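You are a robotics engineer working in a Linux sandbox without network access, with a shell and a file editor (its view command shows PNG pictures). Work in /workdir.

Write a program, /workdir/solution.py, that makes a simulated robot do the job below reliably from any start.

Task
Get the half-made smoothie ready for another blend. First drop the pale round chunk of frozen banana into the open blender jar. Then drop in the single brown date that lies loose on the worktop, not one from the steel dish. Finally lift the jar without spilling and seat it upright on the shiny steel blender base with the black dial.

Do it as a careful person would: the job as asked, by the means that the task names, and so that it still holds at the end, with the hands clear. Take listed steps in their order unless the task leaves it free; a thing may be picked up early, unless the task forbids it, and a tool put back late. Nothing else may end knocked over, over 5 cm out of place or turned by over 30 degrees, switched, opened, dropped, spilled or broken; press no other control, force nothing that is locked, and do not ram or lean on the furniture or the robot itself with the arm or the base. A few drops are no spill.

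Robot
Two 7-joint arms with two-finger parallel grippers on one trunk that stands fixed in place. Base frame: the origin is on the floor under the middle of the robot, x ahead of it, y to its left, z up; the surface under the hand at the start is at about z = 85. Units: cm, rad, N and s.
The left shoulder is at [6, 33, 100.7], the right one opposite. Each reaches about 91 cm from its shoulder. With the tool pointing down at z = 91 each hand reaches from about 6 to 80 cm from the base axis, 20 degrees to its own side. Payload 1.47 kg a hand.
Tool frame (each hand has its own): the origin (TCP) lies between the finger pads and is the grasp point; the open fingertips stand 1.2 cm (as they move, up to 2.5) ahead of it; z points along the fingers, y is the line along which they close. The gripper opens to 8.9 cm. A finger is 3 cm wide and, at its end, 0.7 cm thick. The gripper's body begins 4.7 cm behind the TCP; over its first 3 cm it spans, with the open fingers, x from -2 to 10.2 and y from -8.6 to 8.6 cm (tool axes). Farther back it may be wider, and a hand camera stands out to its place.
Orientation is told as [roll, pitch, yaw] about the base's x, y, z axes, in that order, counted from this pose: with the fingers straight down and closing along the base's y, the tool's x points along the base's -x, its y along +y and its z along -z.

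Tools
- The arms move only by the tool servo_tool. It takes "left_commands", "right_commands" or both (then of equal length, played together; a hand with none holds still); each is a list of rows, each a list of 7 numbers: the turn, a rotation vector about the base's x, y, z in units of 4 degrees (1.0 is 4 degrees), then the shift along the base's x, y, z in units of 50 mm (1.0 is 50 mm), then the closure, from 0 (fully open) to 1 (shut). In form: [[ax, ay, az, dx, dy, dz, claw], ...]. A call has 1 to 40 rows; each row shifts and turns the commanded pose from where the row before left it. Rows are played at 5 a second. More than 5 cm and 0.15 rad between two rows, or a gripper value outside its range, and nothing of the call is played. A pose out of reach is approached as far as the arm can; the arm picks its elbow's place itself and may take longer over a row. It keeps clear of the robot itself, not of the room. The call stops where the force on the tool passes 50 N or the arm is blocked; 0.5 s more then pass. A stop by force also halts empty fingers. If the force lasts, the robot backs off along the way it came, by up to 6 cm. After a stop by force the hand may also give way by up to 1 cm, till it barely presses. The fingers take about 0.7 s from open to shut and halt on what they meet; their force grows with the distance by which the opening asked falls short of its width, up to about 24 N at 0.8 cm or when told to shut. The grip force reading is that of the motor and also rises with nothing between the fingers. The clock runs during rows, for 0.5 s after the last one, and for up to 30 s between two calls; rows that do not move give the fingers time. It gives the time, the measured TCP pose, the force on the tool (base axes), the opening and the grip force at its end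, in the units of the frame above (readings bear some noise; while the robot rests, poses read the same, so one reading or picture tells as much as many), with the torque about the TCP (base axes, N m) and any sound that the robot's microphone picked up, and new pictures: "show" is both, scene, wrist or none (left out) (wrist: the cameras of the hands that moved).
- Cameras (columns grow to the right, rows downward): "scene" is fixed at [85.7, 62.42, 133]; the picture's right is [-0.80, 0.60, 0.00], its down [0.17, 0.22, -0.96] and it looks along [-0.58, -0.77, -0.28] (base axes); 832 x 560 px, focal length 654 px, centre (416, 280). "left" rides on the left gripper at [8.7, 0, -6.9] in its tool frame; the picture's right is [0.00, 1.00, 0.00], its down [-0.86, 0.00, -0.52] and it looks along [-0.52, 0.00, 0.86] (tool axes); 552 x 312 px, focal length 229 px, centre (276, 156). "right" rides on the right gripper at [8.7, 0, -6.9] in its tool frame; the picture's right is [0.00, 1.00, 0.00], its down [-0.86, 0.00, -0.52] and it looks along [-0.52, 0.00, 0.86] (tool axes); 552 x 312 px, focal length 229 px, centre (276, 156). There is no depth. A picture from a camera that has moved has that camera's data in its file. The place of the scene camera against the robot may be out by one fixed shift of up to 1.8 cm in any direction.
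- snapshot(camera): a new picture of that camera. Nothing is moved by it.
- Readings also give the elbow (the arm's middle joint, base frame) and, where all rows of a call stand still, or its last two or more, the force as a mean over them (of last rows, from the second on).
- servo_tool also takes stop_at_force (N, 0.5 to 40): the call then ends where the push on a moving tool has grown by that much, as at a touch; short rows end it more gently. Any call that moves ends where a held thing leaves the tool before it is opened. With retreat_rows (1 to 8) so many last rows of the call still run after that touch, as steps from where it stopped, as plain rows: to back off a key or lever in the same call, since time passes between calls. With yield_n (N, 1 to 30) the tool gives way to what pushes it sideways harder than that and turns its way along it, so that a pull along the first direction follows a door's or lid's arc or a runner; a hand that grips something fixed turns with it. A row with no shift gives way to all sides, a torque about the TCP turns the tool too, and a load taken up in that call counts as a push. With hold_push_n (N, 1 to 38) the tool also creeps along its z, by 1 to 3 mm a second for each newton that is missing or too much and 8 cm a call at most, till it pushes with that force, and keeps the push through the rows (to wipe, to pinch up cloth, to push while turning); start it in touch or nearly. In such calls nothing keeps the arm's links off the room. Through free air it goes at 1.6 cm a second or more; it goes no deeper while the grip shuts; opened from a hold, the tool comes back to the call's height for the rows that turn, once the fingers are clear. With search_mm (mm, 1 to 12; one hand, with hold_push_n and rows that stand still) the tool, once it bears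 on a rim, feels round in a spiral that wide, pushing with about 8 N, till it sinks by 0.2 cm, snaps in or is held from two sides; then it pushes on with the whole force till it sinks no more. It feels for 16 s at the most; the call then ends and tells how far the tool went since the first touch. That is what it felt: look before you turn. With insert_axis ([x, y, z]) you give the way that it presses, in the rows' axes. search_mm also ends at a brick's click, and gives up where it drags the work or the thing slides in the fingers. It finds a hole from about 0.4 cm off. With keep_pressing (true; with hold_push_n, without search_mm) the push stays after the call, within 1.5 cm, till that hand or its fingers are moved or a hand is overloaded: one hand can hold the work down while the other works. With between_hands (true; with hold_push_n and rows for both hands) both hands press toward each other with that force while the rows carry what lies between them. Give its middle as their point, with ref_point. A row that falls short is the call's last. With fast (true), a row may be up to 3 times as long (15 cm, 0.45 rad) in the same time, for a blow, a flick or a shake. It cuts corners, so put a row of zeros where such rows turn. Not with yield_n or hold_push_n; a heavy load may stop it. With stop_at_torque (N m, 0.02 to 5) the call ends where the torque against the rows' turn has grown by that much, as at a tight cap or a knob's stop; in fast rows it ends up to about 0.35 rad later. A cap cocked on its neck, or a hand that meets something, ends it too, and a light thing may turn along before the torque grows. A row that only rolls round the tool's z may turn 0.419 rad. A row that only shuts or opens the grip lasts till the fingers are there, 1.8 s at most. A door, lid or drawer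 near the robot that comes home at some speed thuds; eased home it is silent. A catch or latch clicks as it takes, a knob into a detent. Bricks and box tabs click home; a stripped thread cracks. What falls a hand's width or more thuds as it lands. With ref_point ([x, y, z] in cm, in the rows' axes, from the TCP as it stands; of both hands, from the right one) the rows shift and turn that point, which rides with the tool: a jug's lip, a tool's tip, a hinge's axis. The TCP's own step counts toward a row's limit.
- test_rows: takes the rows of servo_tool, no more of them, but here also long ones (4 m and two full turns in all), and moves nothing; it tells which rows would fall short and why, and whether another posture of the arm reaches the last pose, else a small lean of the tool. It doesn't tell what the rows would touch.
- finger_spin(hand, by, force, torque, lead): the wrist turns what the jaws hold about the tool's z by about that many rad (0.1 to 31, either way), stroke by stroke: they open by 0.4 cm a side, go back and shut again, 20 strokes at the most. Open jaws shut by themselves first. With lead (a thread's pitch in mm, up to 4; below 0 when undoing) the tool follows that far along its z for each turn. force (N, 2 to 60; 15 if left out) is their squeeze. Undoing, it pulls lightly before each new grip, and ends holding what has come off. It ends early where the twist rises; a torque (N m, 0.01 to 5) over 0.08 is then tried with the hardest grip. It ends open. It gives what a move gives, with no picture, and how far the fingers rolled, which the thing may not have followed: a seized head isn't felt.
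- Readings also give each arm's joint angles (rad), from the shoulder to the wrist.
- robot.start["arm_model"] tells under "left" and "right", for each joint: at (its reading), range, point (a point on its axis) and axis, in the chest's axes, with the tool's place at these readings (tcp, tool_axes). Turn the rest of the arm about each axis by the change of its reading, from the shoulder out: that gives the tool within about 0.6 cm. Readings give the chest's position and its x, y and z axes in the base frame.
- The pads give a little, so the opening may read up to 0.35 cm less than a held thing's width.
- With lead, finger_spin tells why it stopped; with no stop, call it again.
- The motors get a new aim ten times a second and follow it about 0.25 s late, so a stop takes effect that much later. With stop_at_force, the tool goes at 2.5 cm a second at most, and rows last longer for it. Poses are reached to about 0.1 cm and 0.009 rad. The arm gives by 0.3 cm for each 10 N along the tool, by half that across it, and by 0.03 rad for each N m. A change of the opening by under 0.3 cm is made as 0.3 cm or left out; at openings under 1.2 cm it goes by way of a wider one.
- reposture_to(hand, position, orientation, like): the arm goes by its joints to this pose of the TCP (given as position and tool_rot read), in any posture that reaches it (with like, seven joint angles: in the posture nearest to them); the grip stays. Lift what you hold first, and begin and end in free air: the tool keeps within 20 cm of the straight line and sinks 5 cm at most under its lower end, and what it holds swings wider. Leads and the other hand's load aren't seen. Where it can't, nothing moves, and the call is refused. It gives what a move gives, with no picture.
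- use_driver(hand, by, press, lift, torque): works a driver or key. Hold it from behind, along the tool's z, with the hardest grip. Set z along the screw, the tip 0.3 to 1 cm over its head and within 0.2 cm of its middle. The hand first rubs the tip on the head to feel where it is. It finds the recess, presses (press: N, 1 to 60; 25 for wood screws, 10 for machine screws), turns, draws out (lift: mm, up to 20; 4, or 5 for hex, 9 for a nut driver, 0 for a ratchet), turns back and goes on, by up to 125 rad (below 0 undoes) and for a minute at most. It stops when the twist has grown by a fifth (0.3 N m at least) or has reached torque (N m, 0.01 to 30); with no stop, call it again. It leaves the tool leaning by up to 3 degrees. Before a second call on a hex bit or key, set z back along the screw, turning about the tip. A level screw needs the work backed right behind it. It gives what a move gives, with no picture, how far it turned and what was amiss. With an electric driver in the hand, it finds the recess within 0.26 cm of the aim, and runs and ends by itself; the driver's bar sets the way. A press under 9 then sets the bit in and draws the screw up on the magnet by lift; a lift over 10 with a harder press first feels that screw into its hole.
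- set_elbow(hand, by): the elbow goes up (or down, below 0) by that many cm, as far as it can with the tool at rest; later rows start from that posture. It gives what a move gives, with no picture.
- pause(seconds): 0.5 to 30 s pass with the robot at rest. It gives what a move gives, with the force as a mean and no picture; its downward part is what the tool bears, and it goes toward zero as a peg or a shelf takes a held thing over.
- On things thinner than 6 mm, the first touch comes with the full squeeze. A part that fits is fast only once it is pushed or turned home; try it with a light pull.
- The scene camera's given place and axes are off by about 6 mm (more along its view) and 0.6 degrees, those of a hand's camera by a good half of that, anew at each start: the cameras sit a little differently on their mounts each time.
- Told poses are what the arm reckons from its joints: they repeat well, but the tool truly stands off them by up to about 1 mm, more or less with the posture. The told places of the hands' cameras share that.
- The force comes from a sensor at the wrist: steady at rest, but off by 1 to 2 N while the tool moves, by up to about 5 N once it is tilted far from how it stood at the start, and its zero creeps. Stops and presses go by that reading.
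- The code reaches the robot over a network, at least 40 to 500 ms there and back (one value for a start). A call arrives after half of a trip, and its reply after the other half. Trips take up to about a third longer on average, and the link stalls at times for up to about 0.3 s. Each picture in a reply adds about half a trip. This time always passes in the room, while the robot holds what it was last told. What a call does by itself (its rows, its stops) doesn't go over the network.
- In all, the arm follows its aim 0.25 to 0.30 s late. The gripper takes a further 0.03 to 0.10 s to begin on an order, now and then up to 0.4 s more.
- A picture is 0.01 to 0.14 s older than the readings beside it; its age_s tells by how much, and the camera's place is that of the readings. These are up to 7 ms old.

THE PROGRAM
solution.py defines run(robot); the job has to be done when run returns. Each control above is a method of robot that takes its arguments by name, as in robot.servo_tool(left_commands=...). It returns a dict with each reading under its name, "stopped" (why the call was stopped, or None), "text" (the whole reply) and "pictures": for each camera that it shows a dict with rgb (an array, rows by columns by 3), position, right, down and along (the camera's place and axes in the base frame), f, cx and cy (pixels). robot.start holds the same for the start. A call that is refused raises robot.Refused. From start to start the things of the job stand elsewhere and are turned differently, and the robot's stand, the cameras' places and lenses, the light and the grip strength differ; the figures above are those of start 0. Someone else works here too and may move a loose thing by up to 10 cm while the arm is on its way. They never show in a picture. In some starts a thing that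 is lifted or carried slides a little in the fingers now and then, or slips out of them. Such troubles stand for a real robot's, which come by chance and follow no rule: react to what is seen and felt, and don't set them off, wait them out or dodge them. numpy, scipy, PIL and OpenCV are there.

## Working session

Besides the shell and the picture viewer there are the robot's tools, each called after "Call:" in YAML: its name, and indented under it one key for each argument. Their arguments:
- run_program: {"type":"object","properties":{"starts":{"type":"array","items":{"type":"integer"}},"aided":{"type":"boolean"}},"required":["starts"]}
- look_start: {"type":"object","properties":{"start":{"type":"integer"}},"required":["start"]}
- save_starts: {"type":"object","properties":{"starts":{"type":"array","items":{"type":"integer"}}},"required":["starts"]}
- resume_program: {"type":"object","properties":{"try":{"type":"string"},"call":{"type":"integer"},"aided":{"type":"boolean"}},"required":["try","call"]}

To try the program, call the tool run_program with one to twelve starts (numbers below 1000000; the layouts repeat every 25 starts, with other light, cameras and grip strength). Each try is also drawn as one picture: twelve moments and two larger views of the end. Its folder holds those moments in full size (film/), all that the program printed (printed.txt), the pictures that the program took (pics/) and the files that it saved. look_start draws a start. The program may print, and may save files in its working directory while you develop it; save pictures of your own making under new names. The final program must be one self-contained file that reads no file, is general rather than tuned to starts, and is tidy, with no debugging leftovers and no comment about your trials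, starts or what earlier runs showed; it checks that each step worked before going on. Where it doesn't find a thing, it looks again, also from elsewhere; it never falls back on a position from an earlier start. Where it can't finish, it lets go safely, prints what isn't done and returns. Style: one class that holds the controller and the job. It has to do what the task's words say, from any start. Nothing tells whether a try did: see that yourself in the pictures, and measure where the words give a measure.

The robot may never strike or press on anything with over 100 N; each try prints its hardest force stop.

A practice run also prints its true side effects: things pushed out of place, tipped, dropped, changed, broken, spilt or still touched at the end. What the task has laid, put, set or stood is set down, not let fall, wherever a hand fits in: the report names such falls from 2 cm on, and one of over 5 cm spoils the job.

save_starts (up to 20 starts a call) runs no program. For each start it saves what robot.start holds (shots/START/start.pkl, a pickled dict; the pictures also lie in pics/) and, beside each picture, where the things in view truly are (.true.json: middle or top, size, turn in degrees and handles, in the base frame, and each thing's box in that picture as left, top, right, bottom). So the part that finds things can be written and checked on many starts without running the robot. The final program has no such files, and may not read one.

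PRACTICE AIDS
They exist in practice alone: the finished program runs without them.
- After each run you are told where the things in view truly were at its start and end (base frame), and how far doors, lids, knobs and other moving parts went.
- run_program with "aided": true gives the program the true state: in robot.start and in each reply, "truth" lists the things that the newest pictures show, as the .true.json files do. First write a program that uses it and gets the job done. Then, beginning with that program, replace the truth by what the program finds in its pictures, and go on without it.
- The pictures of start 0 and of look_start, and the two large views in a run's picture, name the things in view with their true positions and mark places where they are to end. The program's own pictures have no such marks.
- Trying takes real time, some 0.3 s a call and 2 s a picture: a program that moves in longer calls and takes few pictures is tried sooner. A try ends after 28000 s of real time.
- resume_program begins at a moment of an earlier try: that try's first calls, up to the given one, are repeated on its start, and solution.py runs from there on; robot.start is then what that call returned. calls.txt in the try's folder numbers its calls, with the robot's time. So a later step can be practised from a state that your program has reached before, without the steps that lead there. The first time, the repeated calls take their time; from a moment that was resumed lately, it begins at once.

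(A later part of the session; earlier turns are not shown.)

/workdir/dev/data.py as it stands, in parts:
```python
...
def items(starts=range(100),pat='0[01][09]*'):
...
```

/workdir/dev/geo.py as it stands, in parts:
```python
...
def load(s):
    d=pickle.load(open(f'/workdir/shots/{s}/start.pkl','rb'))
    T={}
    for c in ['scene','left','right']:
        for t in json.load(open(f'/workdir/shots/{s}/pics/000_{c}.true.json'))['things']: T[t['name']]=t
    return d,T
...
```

Call:
run_program:
  starts: [1000,1001,1002,1003,1004,1005,1006,1007,1008,1009,1010,1011]

```text
start 1000: the program ran to its end; ended at 165 s after 54 calls; force stops 0; side effects: none; picture: runs/021_start1000/film.png
truly, at the start (base frame, cm): frozen banana chunk middle [34.3, 20.9, 86.2], turned 88.0 degrees; blender jar middle [47.2, 12.4, 94.4], turned 128.0 degrees; pitted date middle [51.4, -16.6, 85.8], turned -65.0 degrees; blender seat top [68.8, 11.9, 97.4], turned -90.0 degrees; blender speed dial middle [61.7, 7.1, 89.0], turned to 0.0 degrees (shut 0.0, open 100.0)
truly, at the end (base frame, cm): blender jar middle [68.7, 11.9, 106.8], turned 127.0 degrees; blender seat top [68.8, 11.9, 97.4], turned -90.0 degrees; plastic milk jug middle [66.1, 40.5, 92.5], turned 120.0 degrees
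truly, parts that move: blender speed dial turns from 0 (shut) to 100 (open) degrees: 0 at the start, 0 to 0 on the way, 0 at the end; blender drive coupling turns from 0 (shut) to 360 (open) degrees: 0 at the start, 0 to 0 on the way, 0 at the end; left cupboard door turns from 0 (shut) to 108 (open) degrees: 0 at the start, 0 to 0 on the way, 0 at the end; microwave door turns from 0 (shut) to 100 (open) degrees: 0 at the start, 0 to 0 on the way, 0 at the end; food processor dial turns from 0 (shut) to 60 (open) degrees: 0 at the start, 0 to 0 on the way, 0 at the end
Done: the banana and the date are in the jar, and the jar is seated on its base.

start 1001: the program ran to its end; ended at 153 s after 53 calls; force stops 0; side effects: none; picture: runs/021_start1001/film.png
truly, at the start (base frame, cm): frozen banana chunk middle [51.0, 24.2, 86.2], turned 141.0 degrees; blender jar middle [45.9, -4.4, 94.4], turned 45.0 degrees; pitted date middle [53.8, -34.8, 85.8], turned 0.0 degrees; blender seat top [68.8, 11.9, 97.4], turned -90.0 degrees; blender drive coupling middle [68.8, 11.9, 96.8], turned to 0.0 degrees (shut 0.0, open 360.0); blender speed dial middle [61.7, 7.1, 89.0], turned to 0.0 degrees (shut 0.0, open 100.0)
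truly, at the end (base frame, cm): blender jar middle [68.8, 11.9, 106.8], turned 45.0 degrees; blender seat top [68.7, 11.9, 97.4], turned -90.0 degrees; plastic milk jug middle [66.1, 40.5, 92.5], turned 120.0 degrees
truly, parts that move: blender drive coupling turns from 0 (shut) to 360 (open) degrees: 0 at the start, 0 to 0 on the way, 0 at the end; blender speed dial turns from 0 (shut) to 100 (open) degrees: 0 at the start, 0 to 0 on the way, 0 at the end; microwave power dial turns from 0 (shut) to 180 (open) degrees: 180 at the start, 180 to 180 on the way, 180 at the end; microwave door turns from 0 (shut) to 100 (open) degrees: 0 at the start, 0 to 0 on the way, 0 at the end; microwave timer dial turns from 0 (shut) to 300 (open) degrees: 0 at the start, 0 to 0 on the way, 0 at the end; food processor dial turns from 0 (shut) to 60 (open) degrees: 0 at the start, 0 to 0 on the way, 0 at the end
Done: the banana and the date are in the jar, and the jar is seated on its base.

start 1002: the program ran to its end; ended at 156 s after 51 calls; force stops 0; side effects: none; picture: runs/021_start1002/film.png
truly, at the start (base frame, cm): frozen banana chunk middle [59.2, 31.8, 86.2], turned 103.0 degrees; blender jar middle [44.3, -3.7, 94.4], turned -18.0 degrees; pitted date middle [56.5, -34.4, 85.8], turned -70.0 degrees; blender seat top [73.8, 6.9, 97.4], turned -90.0 degrees
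truly, at the end (base frame, cm): blender jar middle [73.7, 6.9, 106.8], turned -20.0 degrees; blender seat top [73.8, 6.9, 97.4], turned -90.0 degrees
truly, parts that move: blender drive coupling turns from 0 (shut) to 360 (open) degrees: 0 at the start, 0 to 0 on the way, 0 at the end; blender speed dial turns from 0 (shut) to 100 (open) degrees: 0 at the start, 0 to 0 on the way, 0 at the end; food processor dial turns from 0 (shut) to 60 (open) degrees: 0 at the start, 0 to 0 on the way, 0 at the end; microwave door turns from 0 (shut) to 100 (open) degrees: 0 at the start, 0 to 0 on the way, 0 at the end; microwave power dial turns from 0 (shut) to 180 (open) degrees: 180 at the start, 180 to 180 on the way, 180 at the end; microwave timer dial turns from 0 (shut) to 300 (open) degrees: 0 at the start, 0 to 0 on the way, 0 at the end; right cupboard door turns from 0 (shut) to 108 (open) degrees: 0 at the start, 0 to 0 on the way, 0 at the end
Done: the banana and the date are in the jar, and the jar is seated on its base.

start 1003: the program ran to its end; ended at 172 s after 53 calls; force stops 0; side effects: none; picture: runs/021_start1003/film.png
truly, at the start (base frame, cm): frozen banana chunk middle [58.2, 52.6, 86.2], turned 9.0 degrees; blender jar middle [51.6, 11.0, 94.4], turned 128.0 degrees; pitted date middle [50.4, -8.9, 85.8], turned 17.0 degrees; blender seat top [73.8, 6.9, 97.4], turned -90.0 degrees; blender drive coupling middle [73.8, 6.9, 96.8], turned to 0.0 degrees (shut 0.0, open 360.0); blender speed dial middle [66.7, 2.1, 89.0], turned to 0.0 degrees (shut 0.0, open 100.0); blender base middle [73.8, 6.9, 91.9], turned -90.0 degrees
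truly, at the end (base frame, cm): blender jar middle [73.7, 7.0, 106.8], turned 127.0 degrees; blender seat top [73.8, 6.9, 97.4], turned -90.0 degrees
truly, parts that move: blender drive coupling turns from 0 (shut) to 360 (open) degrees: 0 at the start, 0 to 0 on the way, 0 at the end; blender speed dial turns from 0 (shut) to 100 (open) degrees: 0 at the start, 0 to 0 on the way, 0 at the end; food processor dial turns from 0 (shut) to 60 (open) degrees: 0 at the start, 0 to 0 on the way, 0 at the end; kitchen scale tare button slides from 0 (shut) to 2 (open) mm: -0 at the start, -0 to -0 on the way, -0 at the end; right cupboard door turns from 0 (shut) to 108 (open) degrees: 0 at the start, 0 to 0 on the way, 0 at the end
Done: the banana and the date are in the jar, and the jar is seated on its base.

start 1004: the program ran to its end; ended at 143 s after 54 calls; force stops 0; side effects: none; picture: runs/021_start1004/film.png
truly, at the start (base frame, cm): frozen banana chunk middle [44.7, 36.5, 86.2], turned -47.0 degrees; blender jar middle [40.7, 12.4, 94.4], turned -125.0 degrees; pitted date middle [36.5, -14.1, 85.8], turned 130.0 degrees; blender seat top [68.8, 6.9, 97.4], turned -90.0 degrees
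truly, at the end (base frame, cm): blender jar middle [68.7, 6.9, 106.8], turned -124.0 degrees; blender seat top [68.8, 6.9, 97.4], turned -90.0 degrees; plastic milk jug middle [66.1, 35.5, 92.5], turned 120.0 degrees; tall glass middle [64.0, 48.0, 91.8], turned -90.0 degrees
truly, parts that move: blender drive coupling turns from 0 (shut) to 360 (open) degrees: 0 at the start, 0 to 0 on the way, 0 at the end; blender speed dial turns from 0 (shut) to 100 (open) degrees: 0 at the start, 0 to 0 on the way, 0 at the end; food processor dial turns from 0 (shut) to 60 (open) degrees: 0 at the start, 0 to 0 on the way, 0 at the end
Done: the banana and the date are in the jar, and the jar is seated on its base.

start 1005: the program ran to its end; ended at 153 s after 52 calls; force stops 0; side effects: none; picture: runs/021_start1005/film.png
truly, at the start (base frame, cm): frozen banana chunk middle [36.0, 18.0, 86.2], turned 85.0 degrees; blender jar middle [54.3, -17.2, 94.4], turned -72.0 degrees; pitted date middle [35.9, -18.6, 85.8], turned -84.0 degrees; blender seat top [68.8, 1.9, 97.4], turned -90.0 degrees
truly, at the end (base frame, cm): blender jar middle [68.8, 1.8, 106.8], turned -73.0 degrees; blender seat top [68.8, 1.9, 97.4], turned -90.0 degrees; plastic milk jug middle [66.1, 30.5, 92.5], turned 120.0 degrees; tall glass middle [64.0, 43.0, 91.8], turned -90.0 degrees
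truly, parts that move: blender drive coupling turns from 0 (shut) to 360 (open) degrees: 0 at the start, 0 to 0 on the way, -0 at the end; blender speed dial turns from 0 (shut) to 100 (open) degrees: 0 at the start, 0 to 0 on the way, 0 at the end; microwave door turns from 0 (shut) to 100 (open) degrees: 0 at the start, 0 to 0 on the way, 0 at the end; right cupboard door turns from 0 (shut) to 108 (open) degrees: 0 at the start, 0 to 0 on the way, 0 at the end; food processor dial turns from 0 (shut) to 60 (open) degrees: 0 at the start, 0 to 0 on the way, 0 at the end
Done: the banana and the date are in the jar, and the jar is seated on its base.

start 1006: the program ran to its end; ended at 146 s after 52 calls; force stops 0; side effects: none; picture: runs/021_start1006/film.png
truly, at the start (base frame, cm): frozen banana chunk middle [52.6, 14.2, 86.2], turned -73.0 degrees; blender jar middle [39.3, 2.4, 94.4], turned 55.0 degrees; pitted date middle [53.6, -46.4, 85.8], turned -94.0 degrees; blender seat top [68.8, 6.9, 97.4], turned -90.0 degrees
truly, at the end (base frame, cm): blender jar middle [68.8, 6.9, 106.8], turned 56.0 degrees; plastic milk jug middle [66.1, 35.5, 92.5], turned 120.0 degrees; tall glass middle [64.0, 48.0, 91.8], turned -90.0 degrees
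truly, parts that move: blender drive coupling turns from 0 (shut) to 360 (open) degrees: 0 at the start, 0 to 0 on the way, 0 at the end; blender speed dial turns from 0 (shut) to 100 (open) degrees: 0 at the start, 0 to 0 on the way, 0 at the end; microwave door turns from 0 (shut) to 100 (open) degrees: 0 at the start, 0 to 0 on the way, 0 at the end; food processor dial turns from 0 (shut) to 60 (open) degrees: 0 at the start, 0 to 0 on the way, 0 at the end
Done: the banana and the date are in the jar, and the jar is seated on its base.

start 1007: the program ran to its end; ended at 162 s after 55 calls; force stops 0; side effects: none; picture: runs/021_start1007/film.png
truly, at the start (base frame, cm): frozen banana chunk middle [38.8, 23.7, 86.2], turned -158.0 degrees; blender jar middle [40.0, 5.3, 94.4], turned 157.0 degrees; pitted date middle [53.0, -11.7, 85.8], turned 14.0 degrees; blender seat top [68.8, 11.9, 97.4], turned -90.0 degrees
truly, at the end (base frame, cm): blender jar middle [68.7, 12.1, 106.8], turned 153.0 degrees; plastic milk jug middle [66.1, 40.5, 92.5], turned 120.0 degrees
truly, parts that move: blender drive coupling turns from 0 (shut) to 360 (open) degrees: 0 at the start, 0 to 0 on the way, 0 at the end; blender speed dial turns from 0 (shut) to 100 (open) degrees: 0 at the start, 0 to 0 on the way, 0 at the end; microwave door turns from 0 (shut) to 100 (open) degrees: 0 at the start, 0 to 0 on the way, 0 at the end; food processor dial turns from 0 (shut) to 60 (open) degrees: 0 at the start, 0 to 0 on the way, 0 at the end
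Done: the banana and the date are in the jar, and the jar is seated on its base.

start 1008: the program ran to its end; ended at 172 s after 55 calls; force stops 0; side effects: none; picture: runs/021_start1008/film.png
truly, at the start (base frame, cm): frozen banana chunk middle [36.7, 24.6, 86.2], turned 87.0 degrees; blender jar middle [46.2, 10.5, 94.4], turned -113.0 degrees; pitted date middle [55.2, -24.4, 85.8], turned -147.0 degrees; blender seat top [68.8, 11.9, 97.4], turned -90.0 degrees
truly, at the end (base frame, cm): blender jar middle [68.8, 11.9, 106.8], turned -117.0 degrees; blender seat top [68.7, 11.9, 97.4], turned -90.0 degrees; plastic milk jug middle [66.1, 40.5, 92.5], turned 120.0 degrees
truly, parts that move: blender drive coupling turns from 0 (shut) to 360 (open) degrees: 0 at the start, 0 to 0 on the way, -0 at the end; blender speed dial turns from 0 (shut) to 100 (open) degrees: 0 at the start, 0 to 0 on the way, 0 at the end; microwave door turns from 0 (shut) to 100 (open) degrees: 0 at the start, 0 to 0 on the way, 0 at the end; microwave power dial turns from 0 (shut) to 180 (open) degrees: 180 at the start, 180 to 180 on the way, 180 at the end; microwave timer dial turns from 0 (shut) to 300 (open) degrees: 0 at the start, 0 to 0 on the way, 0 at the end; food processor dial turns from 0 (shut) to 60 (open) degrees: 0 at the start, 0 to 0 on the way, 0 at the end
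Done: the banana and the date are in the jar, and the jar is seated on its base.

start 1009: the program ran to its end; ended at 141 s after 52 calls; force stops 0; side effects: none; picture: runs/021_start1009/film.png
truly, at the start (base frame, cm): frozen banana chunk middle [47.9, 28.0, 86.2], turned -167.0 degrees; blender jar middle [44.7, -5.2, 94.4], turned 7.0 degrees; pitted date middle [39.3, -29.3, 85.8], turned -19.0 degrees; blender seat top [73.8, 16.9, 97.4], turned -90.0 degrees
truly, at the end (base frame, cm): blender jar middle [73.7, 17.0, 106.8], turned 11.0 degrees; blender seat top [73.8, 16.9, 97.4], turned -90.0 degrees
truly, parts that move: blender speed dial turns from 0 (shut) to 100 (open) degrees: 0 at the start, 0 to 0 on the way, 0 at the end; blender drive coupling turns from 0 (shut) to 360 (open) degrees: 0 at the start, 0 to 0 on the way, -0 at the end; left cupboard door turns from 0 (shut) to 108 (open) degrees: 0 at the start, 0 to 0 on the way, 0 at the end; right cupboard door turns from 0 (shut) to 108 (open) degrees: 0 at the start, 0 to 0 on the way, 0 at the end; food processor dial turns from 0 (shut) to 60 (open) degrees: 0 at the start, 0 to 0 on the way, 0 at the end
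Done: the banana and the date are in the jar, and the jar is seated on its base.

start 1010: the program ran to its end; ended at 155 s after 54 calls; force stops 0; side effects: none; picture: runs/021_start1010/film.png
truly, at the start (base frame, cm): frozen banana chunk middle [39.4, 30.7, 86.2], turned -122.0 degrees; blender jar middle [50.5, 5.9, 94.4], turned 170.0 degrees; pitted date middle [40.0, -21.2, 85.8], turned -122.0 degrees; blender seat top [73.8, 6.9, 97.4], turned -90.0 degrees
truly, at the end (base frame, cm): blender jar middle [73.7, 7.0, 106.8], turned 169.0 degrees
truly, parts that move: blender drive coupling turns from 0 (shut) to 360 (open) degrees: 0 at the start, 0 to 0 on the way, 0 at the end; blender speed dial turns from 0 (shut) to 100 (open) degrees: 0 at the start, 0 to 0 on the way, 0 at the end; food processor dial turns from 0 (shut) to 60 (open) degrees: 0 at the start, 0 to 0 on the way, 0 at the end; pulse button slides from 0 (shut) to 3 (open) mm: -0 at the start, -0 to -0 on the way, -0 at the end; left cupboard door turns from 0 (shut) to 108 (open) degrees: 0 at the start, 0 to 0 on the way, 0 at the end; right cupboard door turns from 0 (shut) to 108 (open) degrees: 0 at the start, 0 to 0 on the way, 0 at the end
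Done: the banana and the date are in the jar, and the jar is seated on its base.

start 1011: the program ran to its end; ended at 169 s after 51 calls; force stops 0; side effects: none; picture: runs/021_start1011/film.png
truly, at the start (base frame, cm): frozen banana chunk middle [57.2, 46.3, 86.2], turned -88.0 degrees; blender jar middle [43.0, 4.4, 94.4], turned -98.0 degrees; pitted date middle [55.5, -35.5, 85.8], turned -13.0 degrees; blender seat top [73.8, 11.9, 97.4], turned -90.0 degrees
truly, at the end (base frame, cm): blender jar middle [73.7, 12.1, 106.8], turned -100.0 degrees
truly, parts that move: blender drive coupling turns from 0 (shut) to 360 (open) degrees: 0 at the start, 0 to 0 on the way, 0 at the end; blender speed dial turns from 0 (shut) to 100 (open) degrees: 0 at the start, 0 to 0 on the way, 0 at the end; food processor dial turns from 0 (shut) to 60 (open) degrees: 0 at the start, 0 to 0 on the way, 0 at the end; pulse button slides from 0 (shut) to 3 (open) mm: -0 at the start, -0 to -0 on the way, -0 at the end; microwave power dial turns from 0 (shut) to 180 (open) degrees: 180 at the start, 180 to 180 on the way, 180 at the end; microwave door turns from 0 (shut) to 100 (open) degrees: 0 at the start, 0 to 0 on the way, 0 at the end; microwave timer dial turns from 0 (shut) to 300 (open) degrees: 0 at the start, 0 to 0 on the way, 0 at the end; right cupboard door turns from 0 (shut) to 108 (open) degrees: 0 at the start, 0 to 0 on the way, 0 at the end
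Done: the banana and the date are in the jar, and the jar is seated on its base.
```

```bash
cd /workdir && cmp dev/sol.py solution.py && echo same; ls runs/021_start1007 runs/021_start1007/film; ls runs/021_start1007/pics | head -20; cat runs/021_start1007/calls.txt | cut -c1-170
```

```text
same
runs/021_start1007:
calls.txt
film
film.png
pics
printed.txt
solution.py

runs/021_start1007/film:
00_0s.png
01_12s.png
02_26s.png
03_41s.png
04_54s.png
05_66s.png
06_88s.png
07_102s.png
08_115s.png
09_129s.png
10_147s.png
11_162s.png
000_left.json
000_left.png
000_right.json
000_right.png
000_scene.json
000_scene.png
001_left.json
001_left.png
003_right.json
003_right.png
005_left.json
005_left.png
006_left.json
006_left.png
008_left.json
008_left.png
009_left.json
009_left.png
010_left.json
010_left.png
1 6.1 s servo_tool
2 12.4 s servo_tool
3 15.3 s servo_tool
4 18.5 s servo_tool
5 20.2 s servo_tool
6 22.8 s servo_tool
7 26.0 s servo_tool
8 28.7 s servo_tool
9 31.4 s servo_tool
10 32.9 s servo_tool
11 33.4 s test_rows
12 35.0 s servo_tool
13 40.6 s servo_tool
14 44.2 s servo_tool
15 47.0 s servo_tool
16 49.2 s servo_tool
17 51.6 s servo_tool
18 53.9 s servo_tool
19 58.3 s servo_tool
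20 60.5 s servo_tool
21 61.9 s servo_tool
22 64.1 s servo_tool
23 66.5 s servo_tool
24 69.2 s servo_tool
25 71.5 s servo_tool
26 72.0 s test_rows
27 75.6 s servo_tool
28 81.1 s servo_tool
29 84.8 s servo_tool
30 87.6 s servo_tool
31 89.8 s servo_tool
32 92.3 s servo_tool
33 95.7 s servo_tool
34 100.1 s servo_tool
35 102.5 s servo_tool
36 103.9 s servo_tool
37 106.0 s servo_tool
38 108.2 s servo_tool
39 111.1 s servo_tool
40 114.8 s servo_tool
41 118.2 s servo_tool
42 121.8 s servo_tool
43 125.4 s servo_tool
44 128.9 s servo_tool
45 130.8 s servo_tool
46 134.2 s servo_tool
47 138.6 s servo_tool
48 141.6 s servo_tool
49 144.3 s servo_tool
50 146.9 s servo_tool
51 149.6 s servo_tool
52 153.4 s servo_tool
53 156.0 s servo_tool
54 158.8 s servo_tool
55 161.7 s servo_tool
```

View /workdir/runs/021_start1007/film.png

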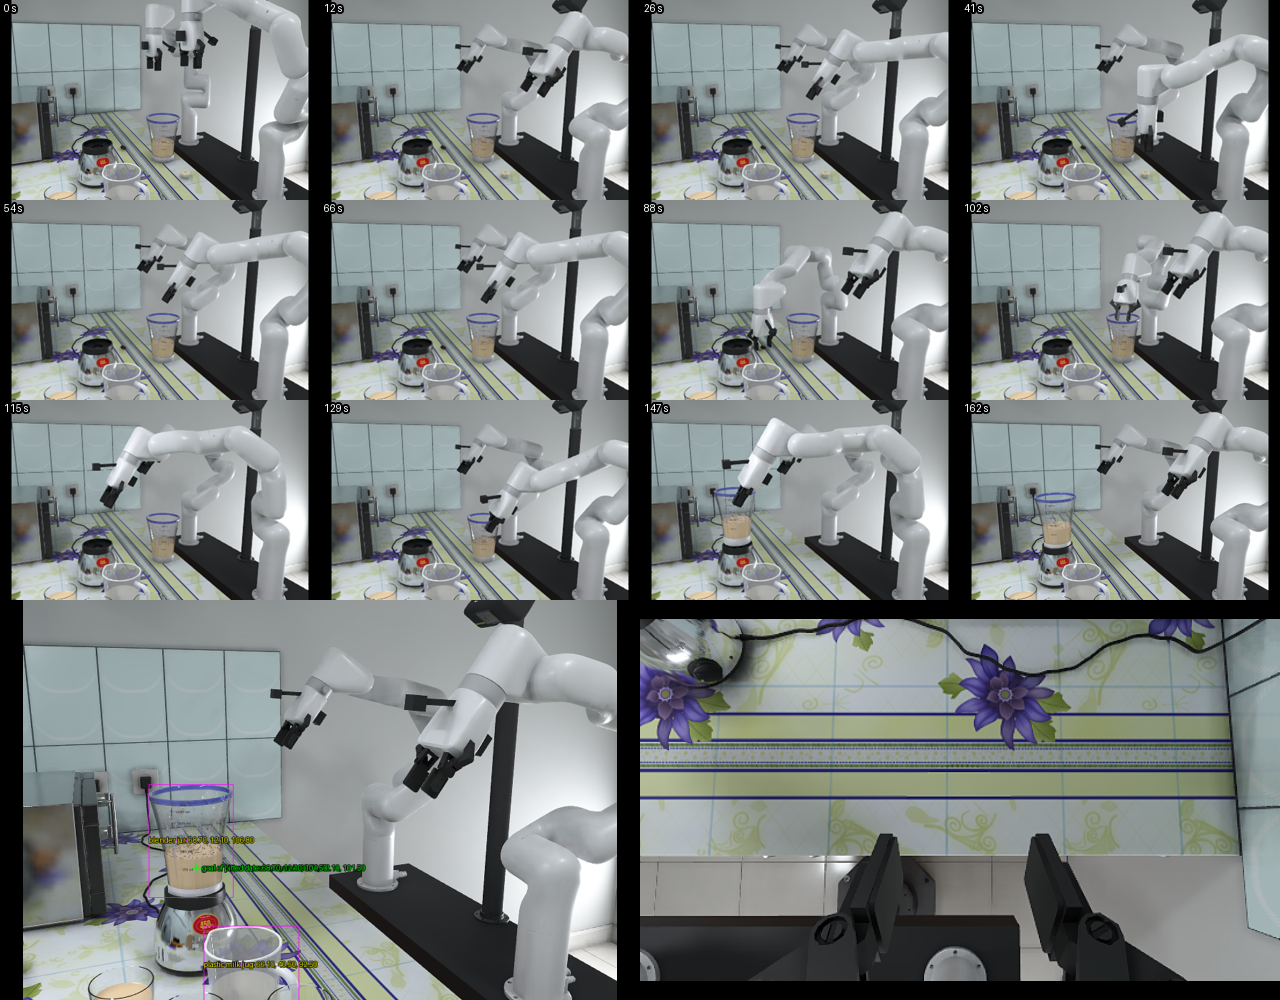

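Call:
run_program:
  starts: [1012,1013,1014,1015,1016,1017,1018,1019,1020,1021,1022,1023]

```text
start 1012: the program ran to its end; ended at 163 s after 54 calls; force stops 0; side effects: none; picture: runs/022_start1012/film.png
truly, at the start (base frame, cm): frozen banana chunk middle [44.9, 38.9, 86.2], turned 134.0 degrees; blender jar middle [38.7, 3.5, 94.4], turned -69.0 degrees; pitted date middle [55.3, -7.2, 85.8], turned -121.0 degrees; blender seat top [68.8, 11.9, 97.4], turned -90.0 degrees
truly, at the end (base frame, cm): blender jar middle [68.8, 12.0, 106.8], turned -68.0 degrees; plastic milk jug middle [66.1, 40.5, 92.5], turned 120.0 degrees
truly, parts that move: blender drive coupling turns from 0 (shut) to 360 (open) degrees: 0 at the start, 0 to 0 on the way, 0 at the end; blender speed dial turns from 0 (shut) to 100 (open) degrees: 0 at the start, 0 to 0 on the way, 0 at the end; microwave door turns from 0 (shut) to 100 (open) degrees: 0 at the start, 0 to 0 on the way, 0 at the end; food processor dial turns from 0 (shut) to 60 (open) degrees: 0 at the start, 0 to 0 on the way, 0 at the end
Done: the banana and the date are in the jar, and the jar is seated on its base.

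start 1013: the program ran to its end; ended at 139 s after 50 calls; force stops 0; side effects: none; picture: runs/022_start1013/film.png
truly, at the start (base frame, cm): frozen banana chunk middle [30.5, 27.5, 86.2], turned 144.0 degrees; blender jar middle [47.4, -2.5, 94.4], turned 0.0 degrees; pitted date middle [40.0, -45.5, 85.8], turned 111.0 degrees; blender seat top [63.8, 6.9, 97.4], turned -90.0 degrees; blender drive coupling middle [63.8, 6.9, 96.8], turned to 0.0 degrees (shut 0.0, open 360.0); blender speed dial middle [56.7, 2.1, 89.0], turned to 0.0 degrees (shut 0.0, open 100.0); blender base middle [63.8, 6.9, 91.9], turned -90.0 degrees; plastic milk jug middle [61.1, 35.5, 92.5], turned 120.0 degrees
truly, at the end (base frame, cm): blender jar middle [63.9, 7.0, 106.8], turned -4.0 degrees; blender seat top [63.8, 6.9, 97.4], turned -90.0 degrees; plastic milk jug middle [61.1, 35.5, 92.5], turned 120.0 degrees; tall glass middle [59.0, 48.0, 91.8], turned -90.0 degrees
truly, parts that move: blender drive coupling turns from 0 (shut) to 360 (open) degrees: 0 at the start, 0 to 0 on the way, 0 at the end; blender speed dial turns from 0 (shut) to 100 (open) degrees: 0 at the start, 0 to 0 on the way, 0 at the end; microwave power dial turns from 0 (shut) to 180 (open) degrees: 180 at the start, 180 to 180 on the way, 180 at the end; microwave timer dial turns from 0 (shut) to 300 (open) degrees: 0 at the start, 0 to 0 on the way, 0 at the end; microwave door turns from 0 (shut) to 100 (open) degrees: 0 at the start, 0 to 0 on the way, 0 at the end; food processor dial turns from 0 (shut) to 60 (open) degrees: 0 at the start, 0 to 0 on the way, 0 at the end
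Done: the banana and the date are in the jar, and the jar is seated on its base.

start 1014: the program ran to its end; ended at 154 s after 52 calls; force stops 0; side effects: none; picture: runs/022_start1014/film.png
truly, at the start (base frame, cm): frozen banana chunk middle [33.5, 41.8, 86.2], turned 89.0 degrees; blender jar middle [39.9, -0.4, 94.4], turned 60.0 degrees; pitted date middle [46.8, -15.7, 85.8], turned -16.0 degrees; blender seat top [68.8, 6.9, 97.4], turned -90.0 degrees
truly, at the end (base frame, cm): blender jar middle [68.7, 7.0, 106.8], turned 60.0 degrees; blender seat top [68.8, 6.9, 97.4], turned -90.0 degrees; plastic milk jug middle [66.1, 35.5, 92.5], turned 120.0 degrees; tall glass middle [64.0, 48.0, 91.8], turned -90.0 degrees
truly, parts that move: blender drive coupling turns from 0 (shut) to 360 (open) degrees: 0 at the start, 0 to 0 on the way, -0 at the end; blender speed dial turns from 0 (shut) to 100 (open) degrees: 0 at the start, 0 to 0 on the way, 0 at the end; food processor dial turns from 0 (shut) to 60 (open) degrees: 0 at the start, 0 to 0 on the way, 0 at the end; pulse button slides from 0 (shut) to 3 (open) mm: -0 at the start, -0 to -0 on the way, -0 at the end; top drawer slides from 0 (shut) to 475 (open) mm: 0 at the start, 0 to 0 on the way, 0 at the end; second drawer slides from 0 (shut) to 475 (open) mm: 0 at the start, 0 to 0 on the way, 0 at the end; microwave door turns from 0 (shut) to 100 (open) degrees: 0 at the start, 0 to 0 on the way, 0 at the end; right cupboard door turns from 0 (shut) to 108 (open) degrees: 0 at the start, 0 to 0 on the way, 0 at the end
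Done: the banana and the date are in the jar, and the jar is seated on its base.

start 1015: the program ran to its end; ended at 168 s after 56 calls; force stops 0; side effects: none; picture: runs/022_start1015/film.png
truly, at the start (base frame, cm): frozen banana chunk middle [45.3, 34.3, 86.2], turned -61.0 degrees; blender jar middle [42.3, 19.2, 94.4], turned -54.0 degrees; pitted date middle [54.9, -10.3, 85.8], turned -67.0 degrees; blender seat top [68.7, 11.9, 97.4], turned -90.0 degrees
truly, at the end (base frame, cm): blender jar middle [68.8, 12.0, 106.8], turned -56.0 degrees; blender seat top [68.7, 11.9, 97.4], turned -90.0 degrees; plastic milk jug middle [66.1, 40.5, 92.5], turned 120.0 degrees
truly, parts that move: blender drive coupling turns from 0 (shut) to 360 (open) degrees: 0 at the start, 0 to 0 on the way, 0 at the end; blender speed dial turns from 0 (shut) to 100 (open) degrees: 0 at the start, 0 to 0 on the way, 0 at the end; food processor dial turns from 0 (shut) to 60 (open) degrees: 0 at the start, 0 to 0 on the way, 0 at the end; pulse button slides from 0 (shut) to 3 (open) mm: -0 at the start, -0 to -0 on the way, -0 at the end; microwave door turns from 0 (shut) to 100 (open) degrees: 0 at the start, 0 to 0 on the way, 0 at the end
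Done: the banana and the date are in the jar, and the jar is seated on its base.

start 1016: the program ran to its end; ended at 158 s after 53 calls; force stops 0; side effects: none; picture: runs/022_start1016/film.png
truly, at the start (base frame, cm): frozen banana chunk middle [47.5, 21.6, 86.2], turned 156.0 degrees; blender jar middle [43.3, 2.5, 94.4], turned 83.0 degrees; pitted date middle [41.6, -41.0, 85.8], turned 49.0 degrees; blender seat top [68.8, 6.9, 97.4], turned -90.0 degrees; blender drive coupling middle [68.8, 6.9, 96.8], turned to 0.0 degrees (shut 0.0, open 360.0); blender speed dial middle [61.7, 2.1, 89.0], turned to 0.0 degrees (shut 0.0, open 100.0)
truly, at the end (base frame, cm): blender jar middle [68.7, 6.9, 106.8], turned 81.0 degrees; blender seat top [68.8, 6.9, 97.4], turned -90.0 degrees; plastic milk jug middle [66.1, 35.5, 92.5], turned 120.0 degrees; tall glass middle [64.0, 48.0, 91.8], turned -90.0 degrees
truly, parts that move: blender drive coupling turns from 0 (shut) to 360 (open) degrees: 0 at the start, 0 to 0 on the way, -0 at the end; blender speed dial turns from 0 (shut) to 100 (open) degrees: 0 at the start, 0 to 0 on the way, 0 at the end; microwave door turns from 0 (shut) to 100 (open) degrees: 0 at the start, 0 to 0 on the way, 0 at the end
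Done: the banana and the date are in the jar, and the jar is seated on its base.

start 1017: the program ran to its end; ended at 148 s after 52 calls; force stops 0; side effects: none; picture: runs/022_start1017/film.png
truly, at the start (base frame, cm): frozen banana chunk middle [53.1, 44.3, 86.2], turned 144.0 degrees; blender jar middle [49.2, 7.0, 94.4], turned -91.0 degrees; pitted date middle [55.3, -41.7, 85.8], turned -98.0 degrees; blender seat top [68.8, 6.9, 97.4], turned -90.0 degrees; blender drive coupling middle [68.8, 6.9, 96.8], turned to 0.0 degrees (shut 0.0, open 360.0)
truly, at the end (base frame, cm): blender jar middle [68.7, 7.0, 106.8], turned -93.0 degrees; blender seat top [68.7, 6.9, 97.4], turned -90.0 degrees; plastic milk jug middle [66.1, 35.5, 92.5], turned 120.0 degrees; tall glass middle [64.0, 48.0, 91.8], turned -90.0 degrees
truly, parts that move: blender drive coupling turns from 0 (shut) to 360 (open) degrees: 0 at the start, 0 to 0 on the way, 0 at the end; blender speed dial turns from 0 (shut) to 100 (open) degrees: 0 at the start, 0 to 0 on the way, 0 at the end; kitchen scale tare button slides from 0 (shut) to 2 (open) mm: -0 at the start, -0 to -0 on the way, -0 at the end; microwave door turns from 0 (shut) to 100 (open) degrees: 0 at the start, 0 to 0 on the way, 0 at the end; food processor dial turns from 0 (shut) to 60 (open) degrees: 0 at the start, 0 to 0 on the way, 0 at the end
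Done: the banana and the date are in the jar, and the jar is seated on its base.

start 1018: the program ran to its end; ended at 254 s after 84 calls; force stops 0; side effects: none; picture: runs/022_start1018/film.png
truly, at the start (base frame, cm): frozen banana chunk middle [39.6, 40.8, 86.2], turned 57.0 degrees; blender jar middle [43.1, -12.0, 94.4], turned 4.0 degrees; pitted date middle [54.6, -10.2, 85.8], turned 62.0 degrees; blender seat top [73.8, 6.9, 97.4], turned -90.0 degrees
truly, at the end (base frame, cm): blender jar middle [73.6, 6.8, 106.8], turned 10.0 degrees
truly, parts that move: blender drive coupling turns from 0 (shut) to 360 (open) degrees: 0 at the start, 0 to 0 on the way, -0 at the end; blender speed dial turns from 0 (shut) to 100 (open) degrees: 0 at the start, 0 to 0 on the way, 0 at the end; right cupboard door turns from 0 (shut) to 108 (open) degrees: 0 at the start, 0 to 0 on the way, 0 at the end; food processor dial turns from 0 (shut) to 60 (open) degrees: 0 at the start, 0 to 0 on the way, 0 at the end
Done: the banana and the date are in the jar, and the jar is seated on its base.

start 1019: the program ran to its end; ended at 144 s after 53 calls; force stops 0; side effects: none; picture: runs/022_start1019/film.png
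truly, at the start (base frame, cm): frozen banana chunk middle [41.5, 31.9, 86.2], turned 45.0 degrees; blender jar middle [43.7, 12.1, 94.4], turned 55.0 degrees; pitted date middle [43.8, -27.7, 85.8], turned -158.0 degrees; blender seat top [68.8, 6.9, 97.4], turned -90.0 degrees; blender speed dial middle [61.7, 2.1, 89.0], turned to 0.0 degrees (shut 0.0, open 100.0); blender drive coupling middle [68.8, 6.9, 96.8], turned to 0.0 degrees (shut 0.0, open 360.0)
truly, at the end (base frame, cm): blender jar middle [68.7, 7.0, 106.8], turned 52.0 degrees; blender seat top [68.8, 6.9, 97.4], turned -90.0 degrees; plastic milk jug middle [66.1, 35.5, 92.5], turned 120.0 degrees; tall glass middle [64.0, 48.0, 91.8], turned -90.0 degrees
truly, parts that move: blender speed dial turns from 0 (shut) to 100 (open) degrees: 0 at the start, 0 to 0 on the way, 0 at the end; blender drive coupling turns from 0 (shut) to 360 (open) degrees: 0 at the start, 0 to 0 on the way, -0 at the end; microwave door turns from 0 (shut) to 100 (open) degrees: 0 at the start, 0 to 0 on the way, 0 at the end; food processor dial turns from 0 (shut) to 60 (open) degrees: 0 at the start, 0 to 0 on the way, 0 at the end
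Done: the banana and the date are in the jar, and the jar is seated on its base.

start 1020: the program ran to its end; ended at 175 s after 61 calls; force stops 0; side effects: something was spilt; picture: runs/022_start1020/film.png
truly, at the start (base frame, cm): frozen banana chunk middle [51.0, 12.8, 86.2], turned 46.0 degrees; blender jar middle [46.0, 0.4, 94.4], turned 175.0 degrees; pitted date middle [35.9, -41.8, 85.8], turned -111.0 degrees; blender seat top [68.8, 6.9, 97.4], turned -90.0 degrees
truly, at the end (base frame, cm): blender jar middle [68.8, 7.0, 106.8], turned -168.0 degrees; plastic milk jug middle [66.1, 35.5, 92.5], turned 120.0 degrees; tall glass middle [64.0, 48.0, 91.8], turned -90.0 degrees
truly, parts that move: blender drive coupling turns from 0 (shut) to 360 (open) degrees: 0 at the start, 0 to 0 on the way, 0 at the end; blender speed dial turns from 0 (shut) to 100 (open) degrees: 0 at the start, 0 to 0 on the way, 0 at the end; food processor dial turns from 0 (shut) to 60 (open) degrees: 0 at the start, 0 to 0 on the way, 0 at the end; pulse button slides from 0 (shut) to 3 (open) mm: -0 at the start, -0 to -0 on the way, -0 at the end; left cupboard door turns from 0 (shut) to 108 (open) degrees: 0 at the start, 0 to 0 on the way, 0 at the end; right cupboard door turns from 0 (shut) to 108 (open) degrees: 0 at the start, 0 to 0 on the way, 0 at the end
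Done: the banana and the date are in the jar, and the jar is seated on its base.

start 1021: the program ran to its end; ended at 157 s after 53 calls; force stops 0; side effects: none; picture: runs/022_start1021/film.png
truly, at the start (base frame, cm): frozen banana chunk middle [57.7, 40.3, 86.2], turned 147.0 degrees; blender jar middle [53.3, -12.7, 94.4], turned -120.0 degrees; pitted date middle [52.5, -50.6, 85.8], turned -7.0 degrees; blender seat top [73.8, 6.9, 97.4], turned -90.0 degrees
truly, at the end (base frame, cm): blender jar middle [73.7, 7.0, 106.8], turned -120.0 degrees
truly, parts that move: blender drive coupling turns from 0 (shut) to 360 (open) degrees: 0 at the start, 0 to 0 on the way, 0 at the end; blender speed dial turns from 0 (shut) to 100 (open) degrees: 0 at the start, 0 to 0 on the way, 0 at the end; food processor dial turns from 0 (shut) to 60 (open) degrees: 0 at the start, 0 to 0 on the way, 0 at the end; kitchen scale tare button slides from 0 (shut) to 2 (open) mm: -0 at the start, -0 to -0 on the way, -0 at the end; microwave door turns from 0 (shut) to 100 (open) degrees: 0 at the start, 0 to 0 on the way, 0 at the end; microwave power dial turns from 0 (shut) to 180 (open) degrees: 180 at the start, 180 to 180 on the way, 180 at the end
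Done: the banana and the date are in the jar, and the jar is seated on its base.

start 1022: the program ran to its end; ended at 153 s after 53 calls; force stops 0; side effects: none; picture: runs/022_start1022/film.png
truly, at the start (base frame, cm): frozen banana chunk middle [41.9, 38.1, 86.2], turned 107.0 degrees; blender jar middle [49.8, 8.2, 94.4], turned 146.0 degrees; pitted date middle [45.4, -13.4, 85.8], turned -101.0 degrees; blender seat top [68.8, 6.9, 97.4], turned -90.0 degrees
truly, at the end (base frame, cm): blender jar middle [68.8, 7.1, 106.8], turned 148.0 degrees; plastic milk jug middle [66.1, 35.5, 92.5], turned 120.0 degrees; tall glass middle [64.0, 48.0, 91.8], turned -90.0 degrees
truly, parts that move: blender drive coupling turns from 0 (shut) to 360 (open) degrees: 0 at the start, 0 to 0 on the way, -0 at the end; blender speed dial turns from 0 (shut) to 100 (open) degrees: 0 at the start, 0 to 0 on the way, 0 at the end; microwave door turns from 0 (shut) to 100 (open) degrees: 0 at the start, 0 to 0 on the way, 0 at the end; food processor dial turns from 0 (shut) to 60 (open) degrees: 0 at the start, 0 to 0 on the way, 0 at the end
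Done: the banana and the date are in the jar, and the jar is seated on its base.

start 1023: the program ran to its end; ended at 157 s after 56 calls; force stops 0; side effects: none; picture: runs/022_start1023/film.png
truly, at the start (base frame, cm): frozen banana chunk middle [52.4, 33.7, 86.2], turned 1.0 degrees; blender jar middle [40.5, 15.3, 94.4], turned -30.0 degrees; pitted date middle [50.5, -21.6, 85.8], turned 142.0 degrees; blender seat top [68.8, 6.9, 97.4], turned -90.0 degrees; blender speed dial middle [61.7, 2.1, 89.0], turned to 0.0 degrees (shut 0.0, open 100.0); plastic milk jug middle [66.1, 35.5, 92.5], turned 120.0 degrees; blender drive coupling middle [68.8, 6.9, 96.8], turned to 0.0 degrees (shut 0.0, open 360.0)
truly, at the end (base frame, cm): blender jar middle [68.8, 6.9, 106.8], turned -30.0 degrees; blender seat top [68.7, 6.9, 97.4], turned -90.0 degrees; plastic milk jug middle [66.1, 35.5, 92.5], turned 120.0 degrees; tall glass middle [64.0, 48.0, 91.8], turned -90.0 degrees
truly, parts that move: blender speed dial turns from 0 (shut) to 100 (open) degrees: 0 at the start, 0 to 0 on the way, 0 at the end; blender drive coupling turns from 0 (shut) to 360 (open) degrees: 0 at the start, 0 to 0 on the way, 0 at the end; microwave door turns from 0 (shut) to 100 (open) degrees: 0 at the start, 0 to 0 on the way, 0 at the end; food processor dial turns from 0 (shut) to 60 (open) degrees: 0 at the start, 0 to 0 on the way, 0 at the end
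Done: the banana and the date are in the jar, and the jar is seated on its base.
```

View /workdir/runs/022_start1020/film.png

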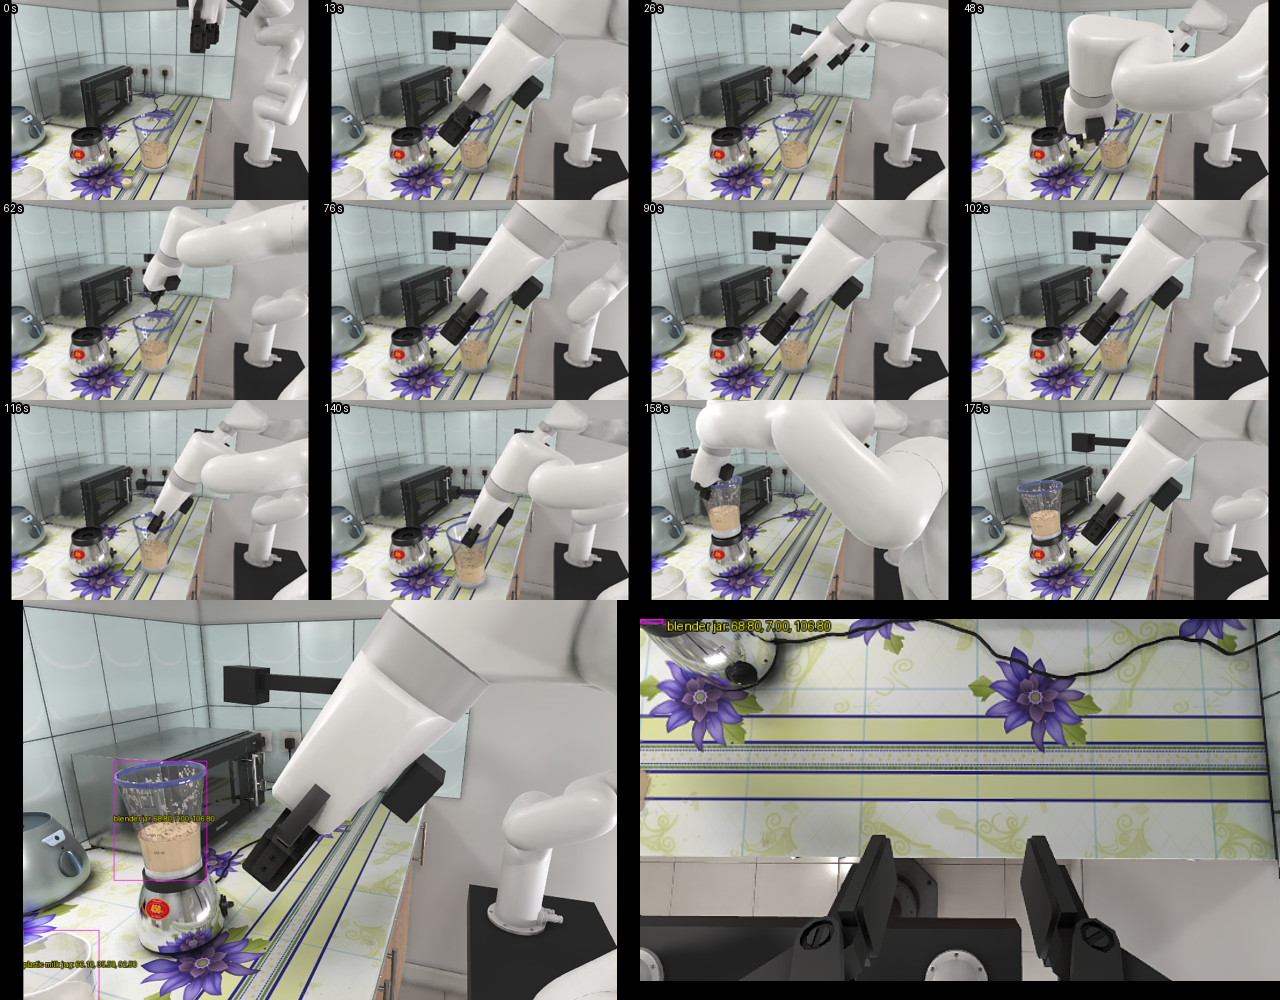

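```bash
cd /workdir; tail -30 runs/022_start1020/calls.txt; ls runs/022_start1020/pics | grep png | tail -24 | tr '\n' ' '; cat dev/mont.py; cat dev/tail.py; cat dev/build.sh
```

```text
32 94.3 s servo_tool
33 96.4 s servo_tool
34 97.7 s servo_tool
35 99.8 s servo_tool
36 101.9 s servo_tool
37 105.3 s servo_tool
38 109.2 s servo_tool
39 112.4 s servo_tool
40 115.8 s servo_tool
41 119.5 s servo_tool
42 121.8 s servo_tool
43 123.5 s servo_tool
44 125.7 s servo_tool
45 127.7 s servo_tool
46 130.1 s servo_tool
47 133.2 s servo_tool
48 135.9 s servo_tool
49 139.5 s servo_tool
50 144.0 s servo_tool
51 146.4 s servo_tool
52 148.2 s servo_tool
53 150.8 s servo_tool
54 155.2 s servo_tool
55 158.2 s servo_tool
56 160.8 s servo_tool
57 163.2 s servo_tool
58 166.8 s servo_tool
59 170.1 s servo_tool
60 171.8 s servo_tool
61 174.7 s servo_tool
052_right.png 053_left.png 055_left.png 056_left.png 058_left.png 059_left.png 060_left.png 062_left.png 063_left.png 064_left.png 066_left.png 067_left.png 068_left.png 070_left.png 071_left.png 072_left.png 074_left.png 075_left.png 076_left.png 078_left.png 079_left.png 080_left.png 083_left.png 084_left.png import sys,cv2,numpy as np
def mont(files,cols,scale=1.0,out='dev/m.png',labels=None):
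    ims=[]
    for i,f in enumerate(files):
        im=cv2.imread(f) if isinstance(f,str) else f
        im=cv2.resize(im,None,fx=scale,fy=scale,interpolation=cv2.INTER_AREA if scale<1 else cv2.INTER_CUBIC)
        if labels: cv2.putText(im,str(labels[i]),(4,16),0,0.55,(0,0,255),2)
        ims.append(im)
    h=max(i.shape[0] for i in ims);w=max(i.shape[1] for i in ims)
    rows=(len(ims)+cols-1)//cols
    M=np.zeros((rows*h,cols*w,3),np.uint8)
    for k,im in enumerate(ims):
        M[k//cols*h:k//cols*h+im.shape[0],k%cols*w:k%cols*w+im.shape[1]]=im
    cv2.imwrite(out,M)
if __name__=='__main__':
    mont(sys.argv[4:],int(sys.argv[2]),float(sys.argv[3]),sys.argv[1],[f.replace('/pics','')[-22:] for f in sys.argv[4:]])


# ---- dev logging ----
import pickle, sys, time, traceback
np.set_printoptions(precision=2, suppress=True, linewidth=200)
def fmt(x):
    if isinstance(x, dict): return '{}'
    if isinstance(x, (list, tuple)): return '(' + ','.join(map(fmt, x)) + ')'
    if isinstance(x, float): return f'{x:.2f}'
    return str(x).replace('\n', '')
KEYS = {'frozen banana chunk': 'B', 'blender jar': 'J', 'pitted date': 'D', 'blender seat': 'S'}
class Dev(SmoothieJob):
    def __init__(s, robot):
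        s.f = open('log.txt', 'w'); s.pics = []; s.T = {}; s.prev = {}; s.stack = []; s.events = []
        super().__init__(robot); s.say('[0.0] w 0 ', s.truth(robot.start))
    def say(s, *a): print(' ' * len(s.stack), *a, file=s.f, flush=True)
    def truth(s, o):
        ch = ''
        for t in o.get('truth') or []:
            if t['name'] in KEYS:
                s.T[t['name']] = t; c = t.get('centre', t.get('top')); k = KEYS[t['name']]
                if k not in s.prev or np.linalg.norm(np.subtract(c, s.prev[k])) > (0.05 if k == 'J' else 0.25):
                    if k in 'JS' or s.stack[:1] != ['seat_jar']: ch += f" {k}{c} t{t.get('tilt')} y{t.get('yaw')}"
                    s.prev[k] = c
        return ch
    def servo(s, hand, rows, look, **kw):
        super().servo(hand, rows, look, **kw); o = s.reading; ch = s.truth(o)
        if look: s.pics.append(dict(tag='/'.join(s.stack), cam=hand, pic=o['pictures'][hand], T=dict(s.T), read={k: v for k, v in o.items() if k.startswith(hand + '_')}))
        extra = [l for l in o['text'].split('\n') if not l.startswith(('left', 'right', 'chest', 'time', 'stopped', 'truth'))]
        s.say(f"[{o['time']}] #{len(s.pics) - 1 if look else ''} {hand[0]}", s.pose(hand).round(2), 'F', o[hand + '_force'], 'w', o[hand + '_gripper_width'], o[hand + '_gripper_force'], ch, (o['stopped'] or '')[:400 if 'as much as was asked' not in (o['stopped'] or '') else 18], str(extra)[:300] if extra else '')
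def trace(name, nest=True):
    def f(s, *a, **k):
        if name in ('fit_jar', 'fit_seat'): s.sups = []
        if nest: s.say('>', name, fmt(a)); s.stack.append(name)
        try: r = getattr(SmoothieJob, name)(s, *a, **k)
        finally:
            if nest: s.stack.pop()
        x = ''
        if name == 'measure_held' and r: x = f'foot {s.held_jar()[0] - s.height_error * UP} tilt {np.degrees(s.held_jar()[1] - s.upright)[:2]} rim_t {[1, 18.8] @ s.held} ax_t {np.degrees(s.held[1])}'
        if name == 'locate_seat': x = s.seat
        if name == 'fit_outlines':
            s.sups.append([round(float(x), 2) for x in r[2]]); return r
        if name in ('fit_jar', 'fit_seat'):
            if s.stack[-1:] != ['pinch_jar'] and r is not None and name == 'fit_jar' and s.held is not None: return r
            x = (max([q for q in s.sups if len(q) != 2], key=sum), len(s.sups))
        s.say('<', name, fmt(r), x); s.events.append((name, r if isinstance(r, (bool, np.bool_)) else r is not None)); return r
    setattr(Dev, name, f)
for n in 'find locate_seat pick_up release_in_jar drop_in put_jar_back take_jar_from_worktop pinch_jar bring_jar_over_seat set_jar_in_seat seat_jar lower clear_hands'.split(): trace(n)
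for n in 'spot_food spot_rim spot_collar fit_jar fit_seat fit_outlines measure_held plan_grasp in_reach'.split(): trace(n, False)
def run(robot):
    job = Dev(robot)
    try: job.run()
    except Exception: traceback.print_exc(file=job.f); raise
    finally:
        pickle.dump(job.pics, open('log.pkl', 'wb'))
        E = job.events
        print('t', job.reading['time'], {n: f'{sum(bool(r) for m, r in E if m == n)}/{sum(m == n for m, r in E)}' for n in ('find', 'pick_up', 'release_in_jar', 'pinch_jar', 'bring_jar_over_seat', 'lower', 'measure_held')})
cd /workdir; cat dev/sol.py $1 dev/tail.py > solution.py; python3 -m py_compile solution.py
```

```bash
cd /workdir && P=runs/022_start1020/pics; python3 dev/mont.py dev/m.png 3 0.9 $P/056_left.png $P/058_left.png $P/059_left.png $P/060_left.png $P/062_left.png $P/063_left.png $P/064_left.png $P/066_left.png $P/067_left.png $P/068_left.png $P/070_left.png $P/071_left.png; for n in 055 056 058 059 060 062 063 064 066 067 068 070 071 072 074; do python3 -c "
import json;j=json.load(open('$P/${n}_left.json'));print('$n',{k:v for k,v in j.items() if k in('position','along','time','age_s')})"; done
```

```text
055 {'position': [43.76, 9.81, 123.23], 'along': [-0.0184, -0.1526, -0.9881], 'age_s': 0.105}
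056 {'position': [46.07, 9.46, 117.58], 'along': [-0.0185, -0.1526, -0.9881], 'age_s': 0.092}
058 {'position': [49.38, 8.35, 112.09], 'along': [-0.0185, -0.1528, -0.9881], 'age_s': 0.089}
059 {'position': [49.4, 8.4, 112.11], 'along': [-0.0207, -0.1571, -0.9874], 'age_s': 0.084}
060 {'position': [49.43, 8.33, 115.02], 'along': [-0.017, -0.1463, -0.9891], 'age_s': 0.097}
062 {'position': [49.84, 9.05, 126.62], 'along': [-0.033, -0.1765, -0.9837], 'age_s': 0.099}
063 {'position': [44.95, 10.51, 135.19], 'along': [-0.0321, -0.1756, -0.9839], 'age_s': 0.116}
064 {'position': [44.48, 7.87, 124.34], 'along': [-0.002, 0.0005, -1.0], 'age_s': 0.104}
066 {'position': [68.13, 7.21, 124.83], 'along': [-0.0032, -0.0004, -1.0], 'age_s': 0.117}
067 {'position': [41.63, 17.68, 123.11], 'along': [-0.0163, -0.1589, -0.9871], 'age_s': 0.102}
068 {'position': [44.85, 16.88, 117.51], 'along': [-0.0193, -0.1572, -0.9874], 'age_s': 0.113}
070 {'position': [48.15, 15.6, 111.97], 'along': [-0.0188, -0.1575, -0.9873], 'age_s': 0.102}
071 {'position': [48.24, 15.59, 112.0], 'along': [-0.0229, -0.1583, -0.9871], 'age_s': 0.093}
072 {'position': [48.3, 15.49, 114.93], 'along': [-0.024, -0.145, -0.9892], 'age_s': 0.1}
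074 {'position': [48.48, 16.37, 129.61], 'along': [-0.0282, -0.18, -0.9833], 'age_s': 0.105}
```

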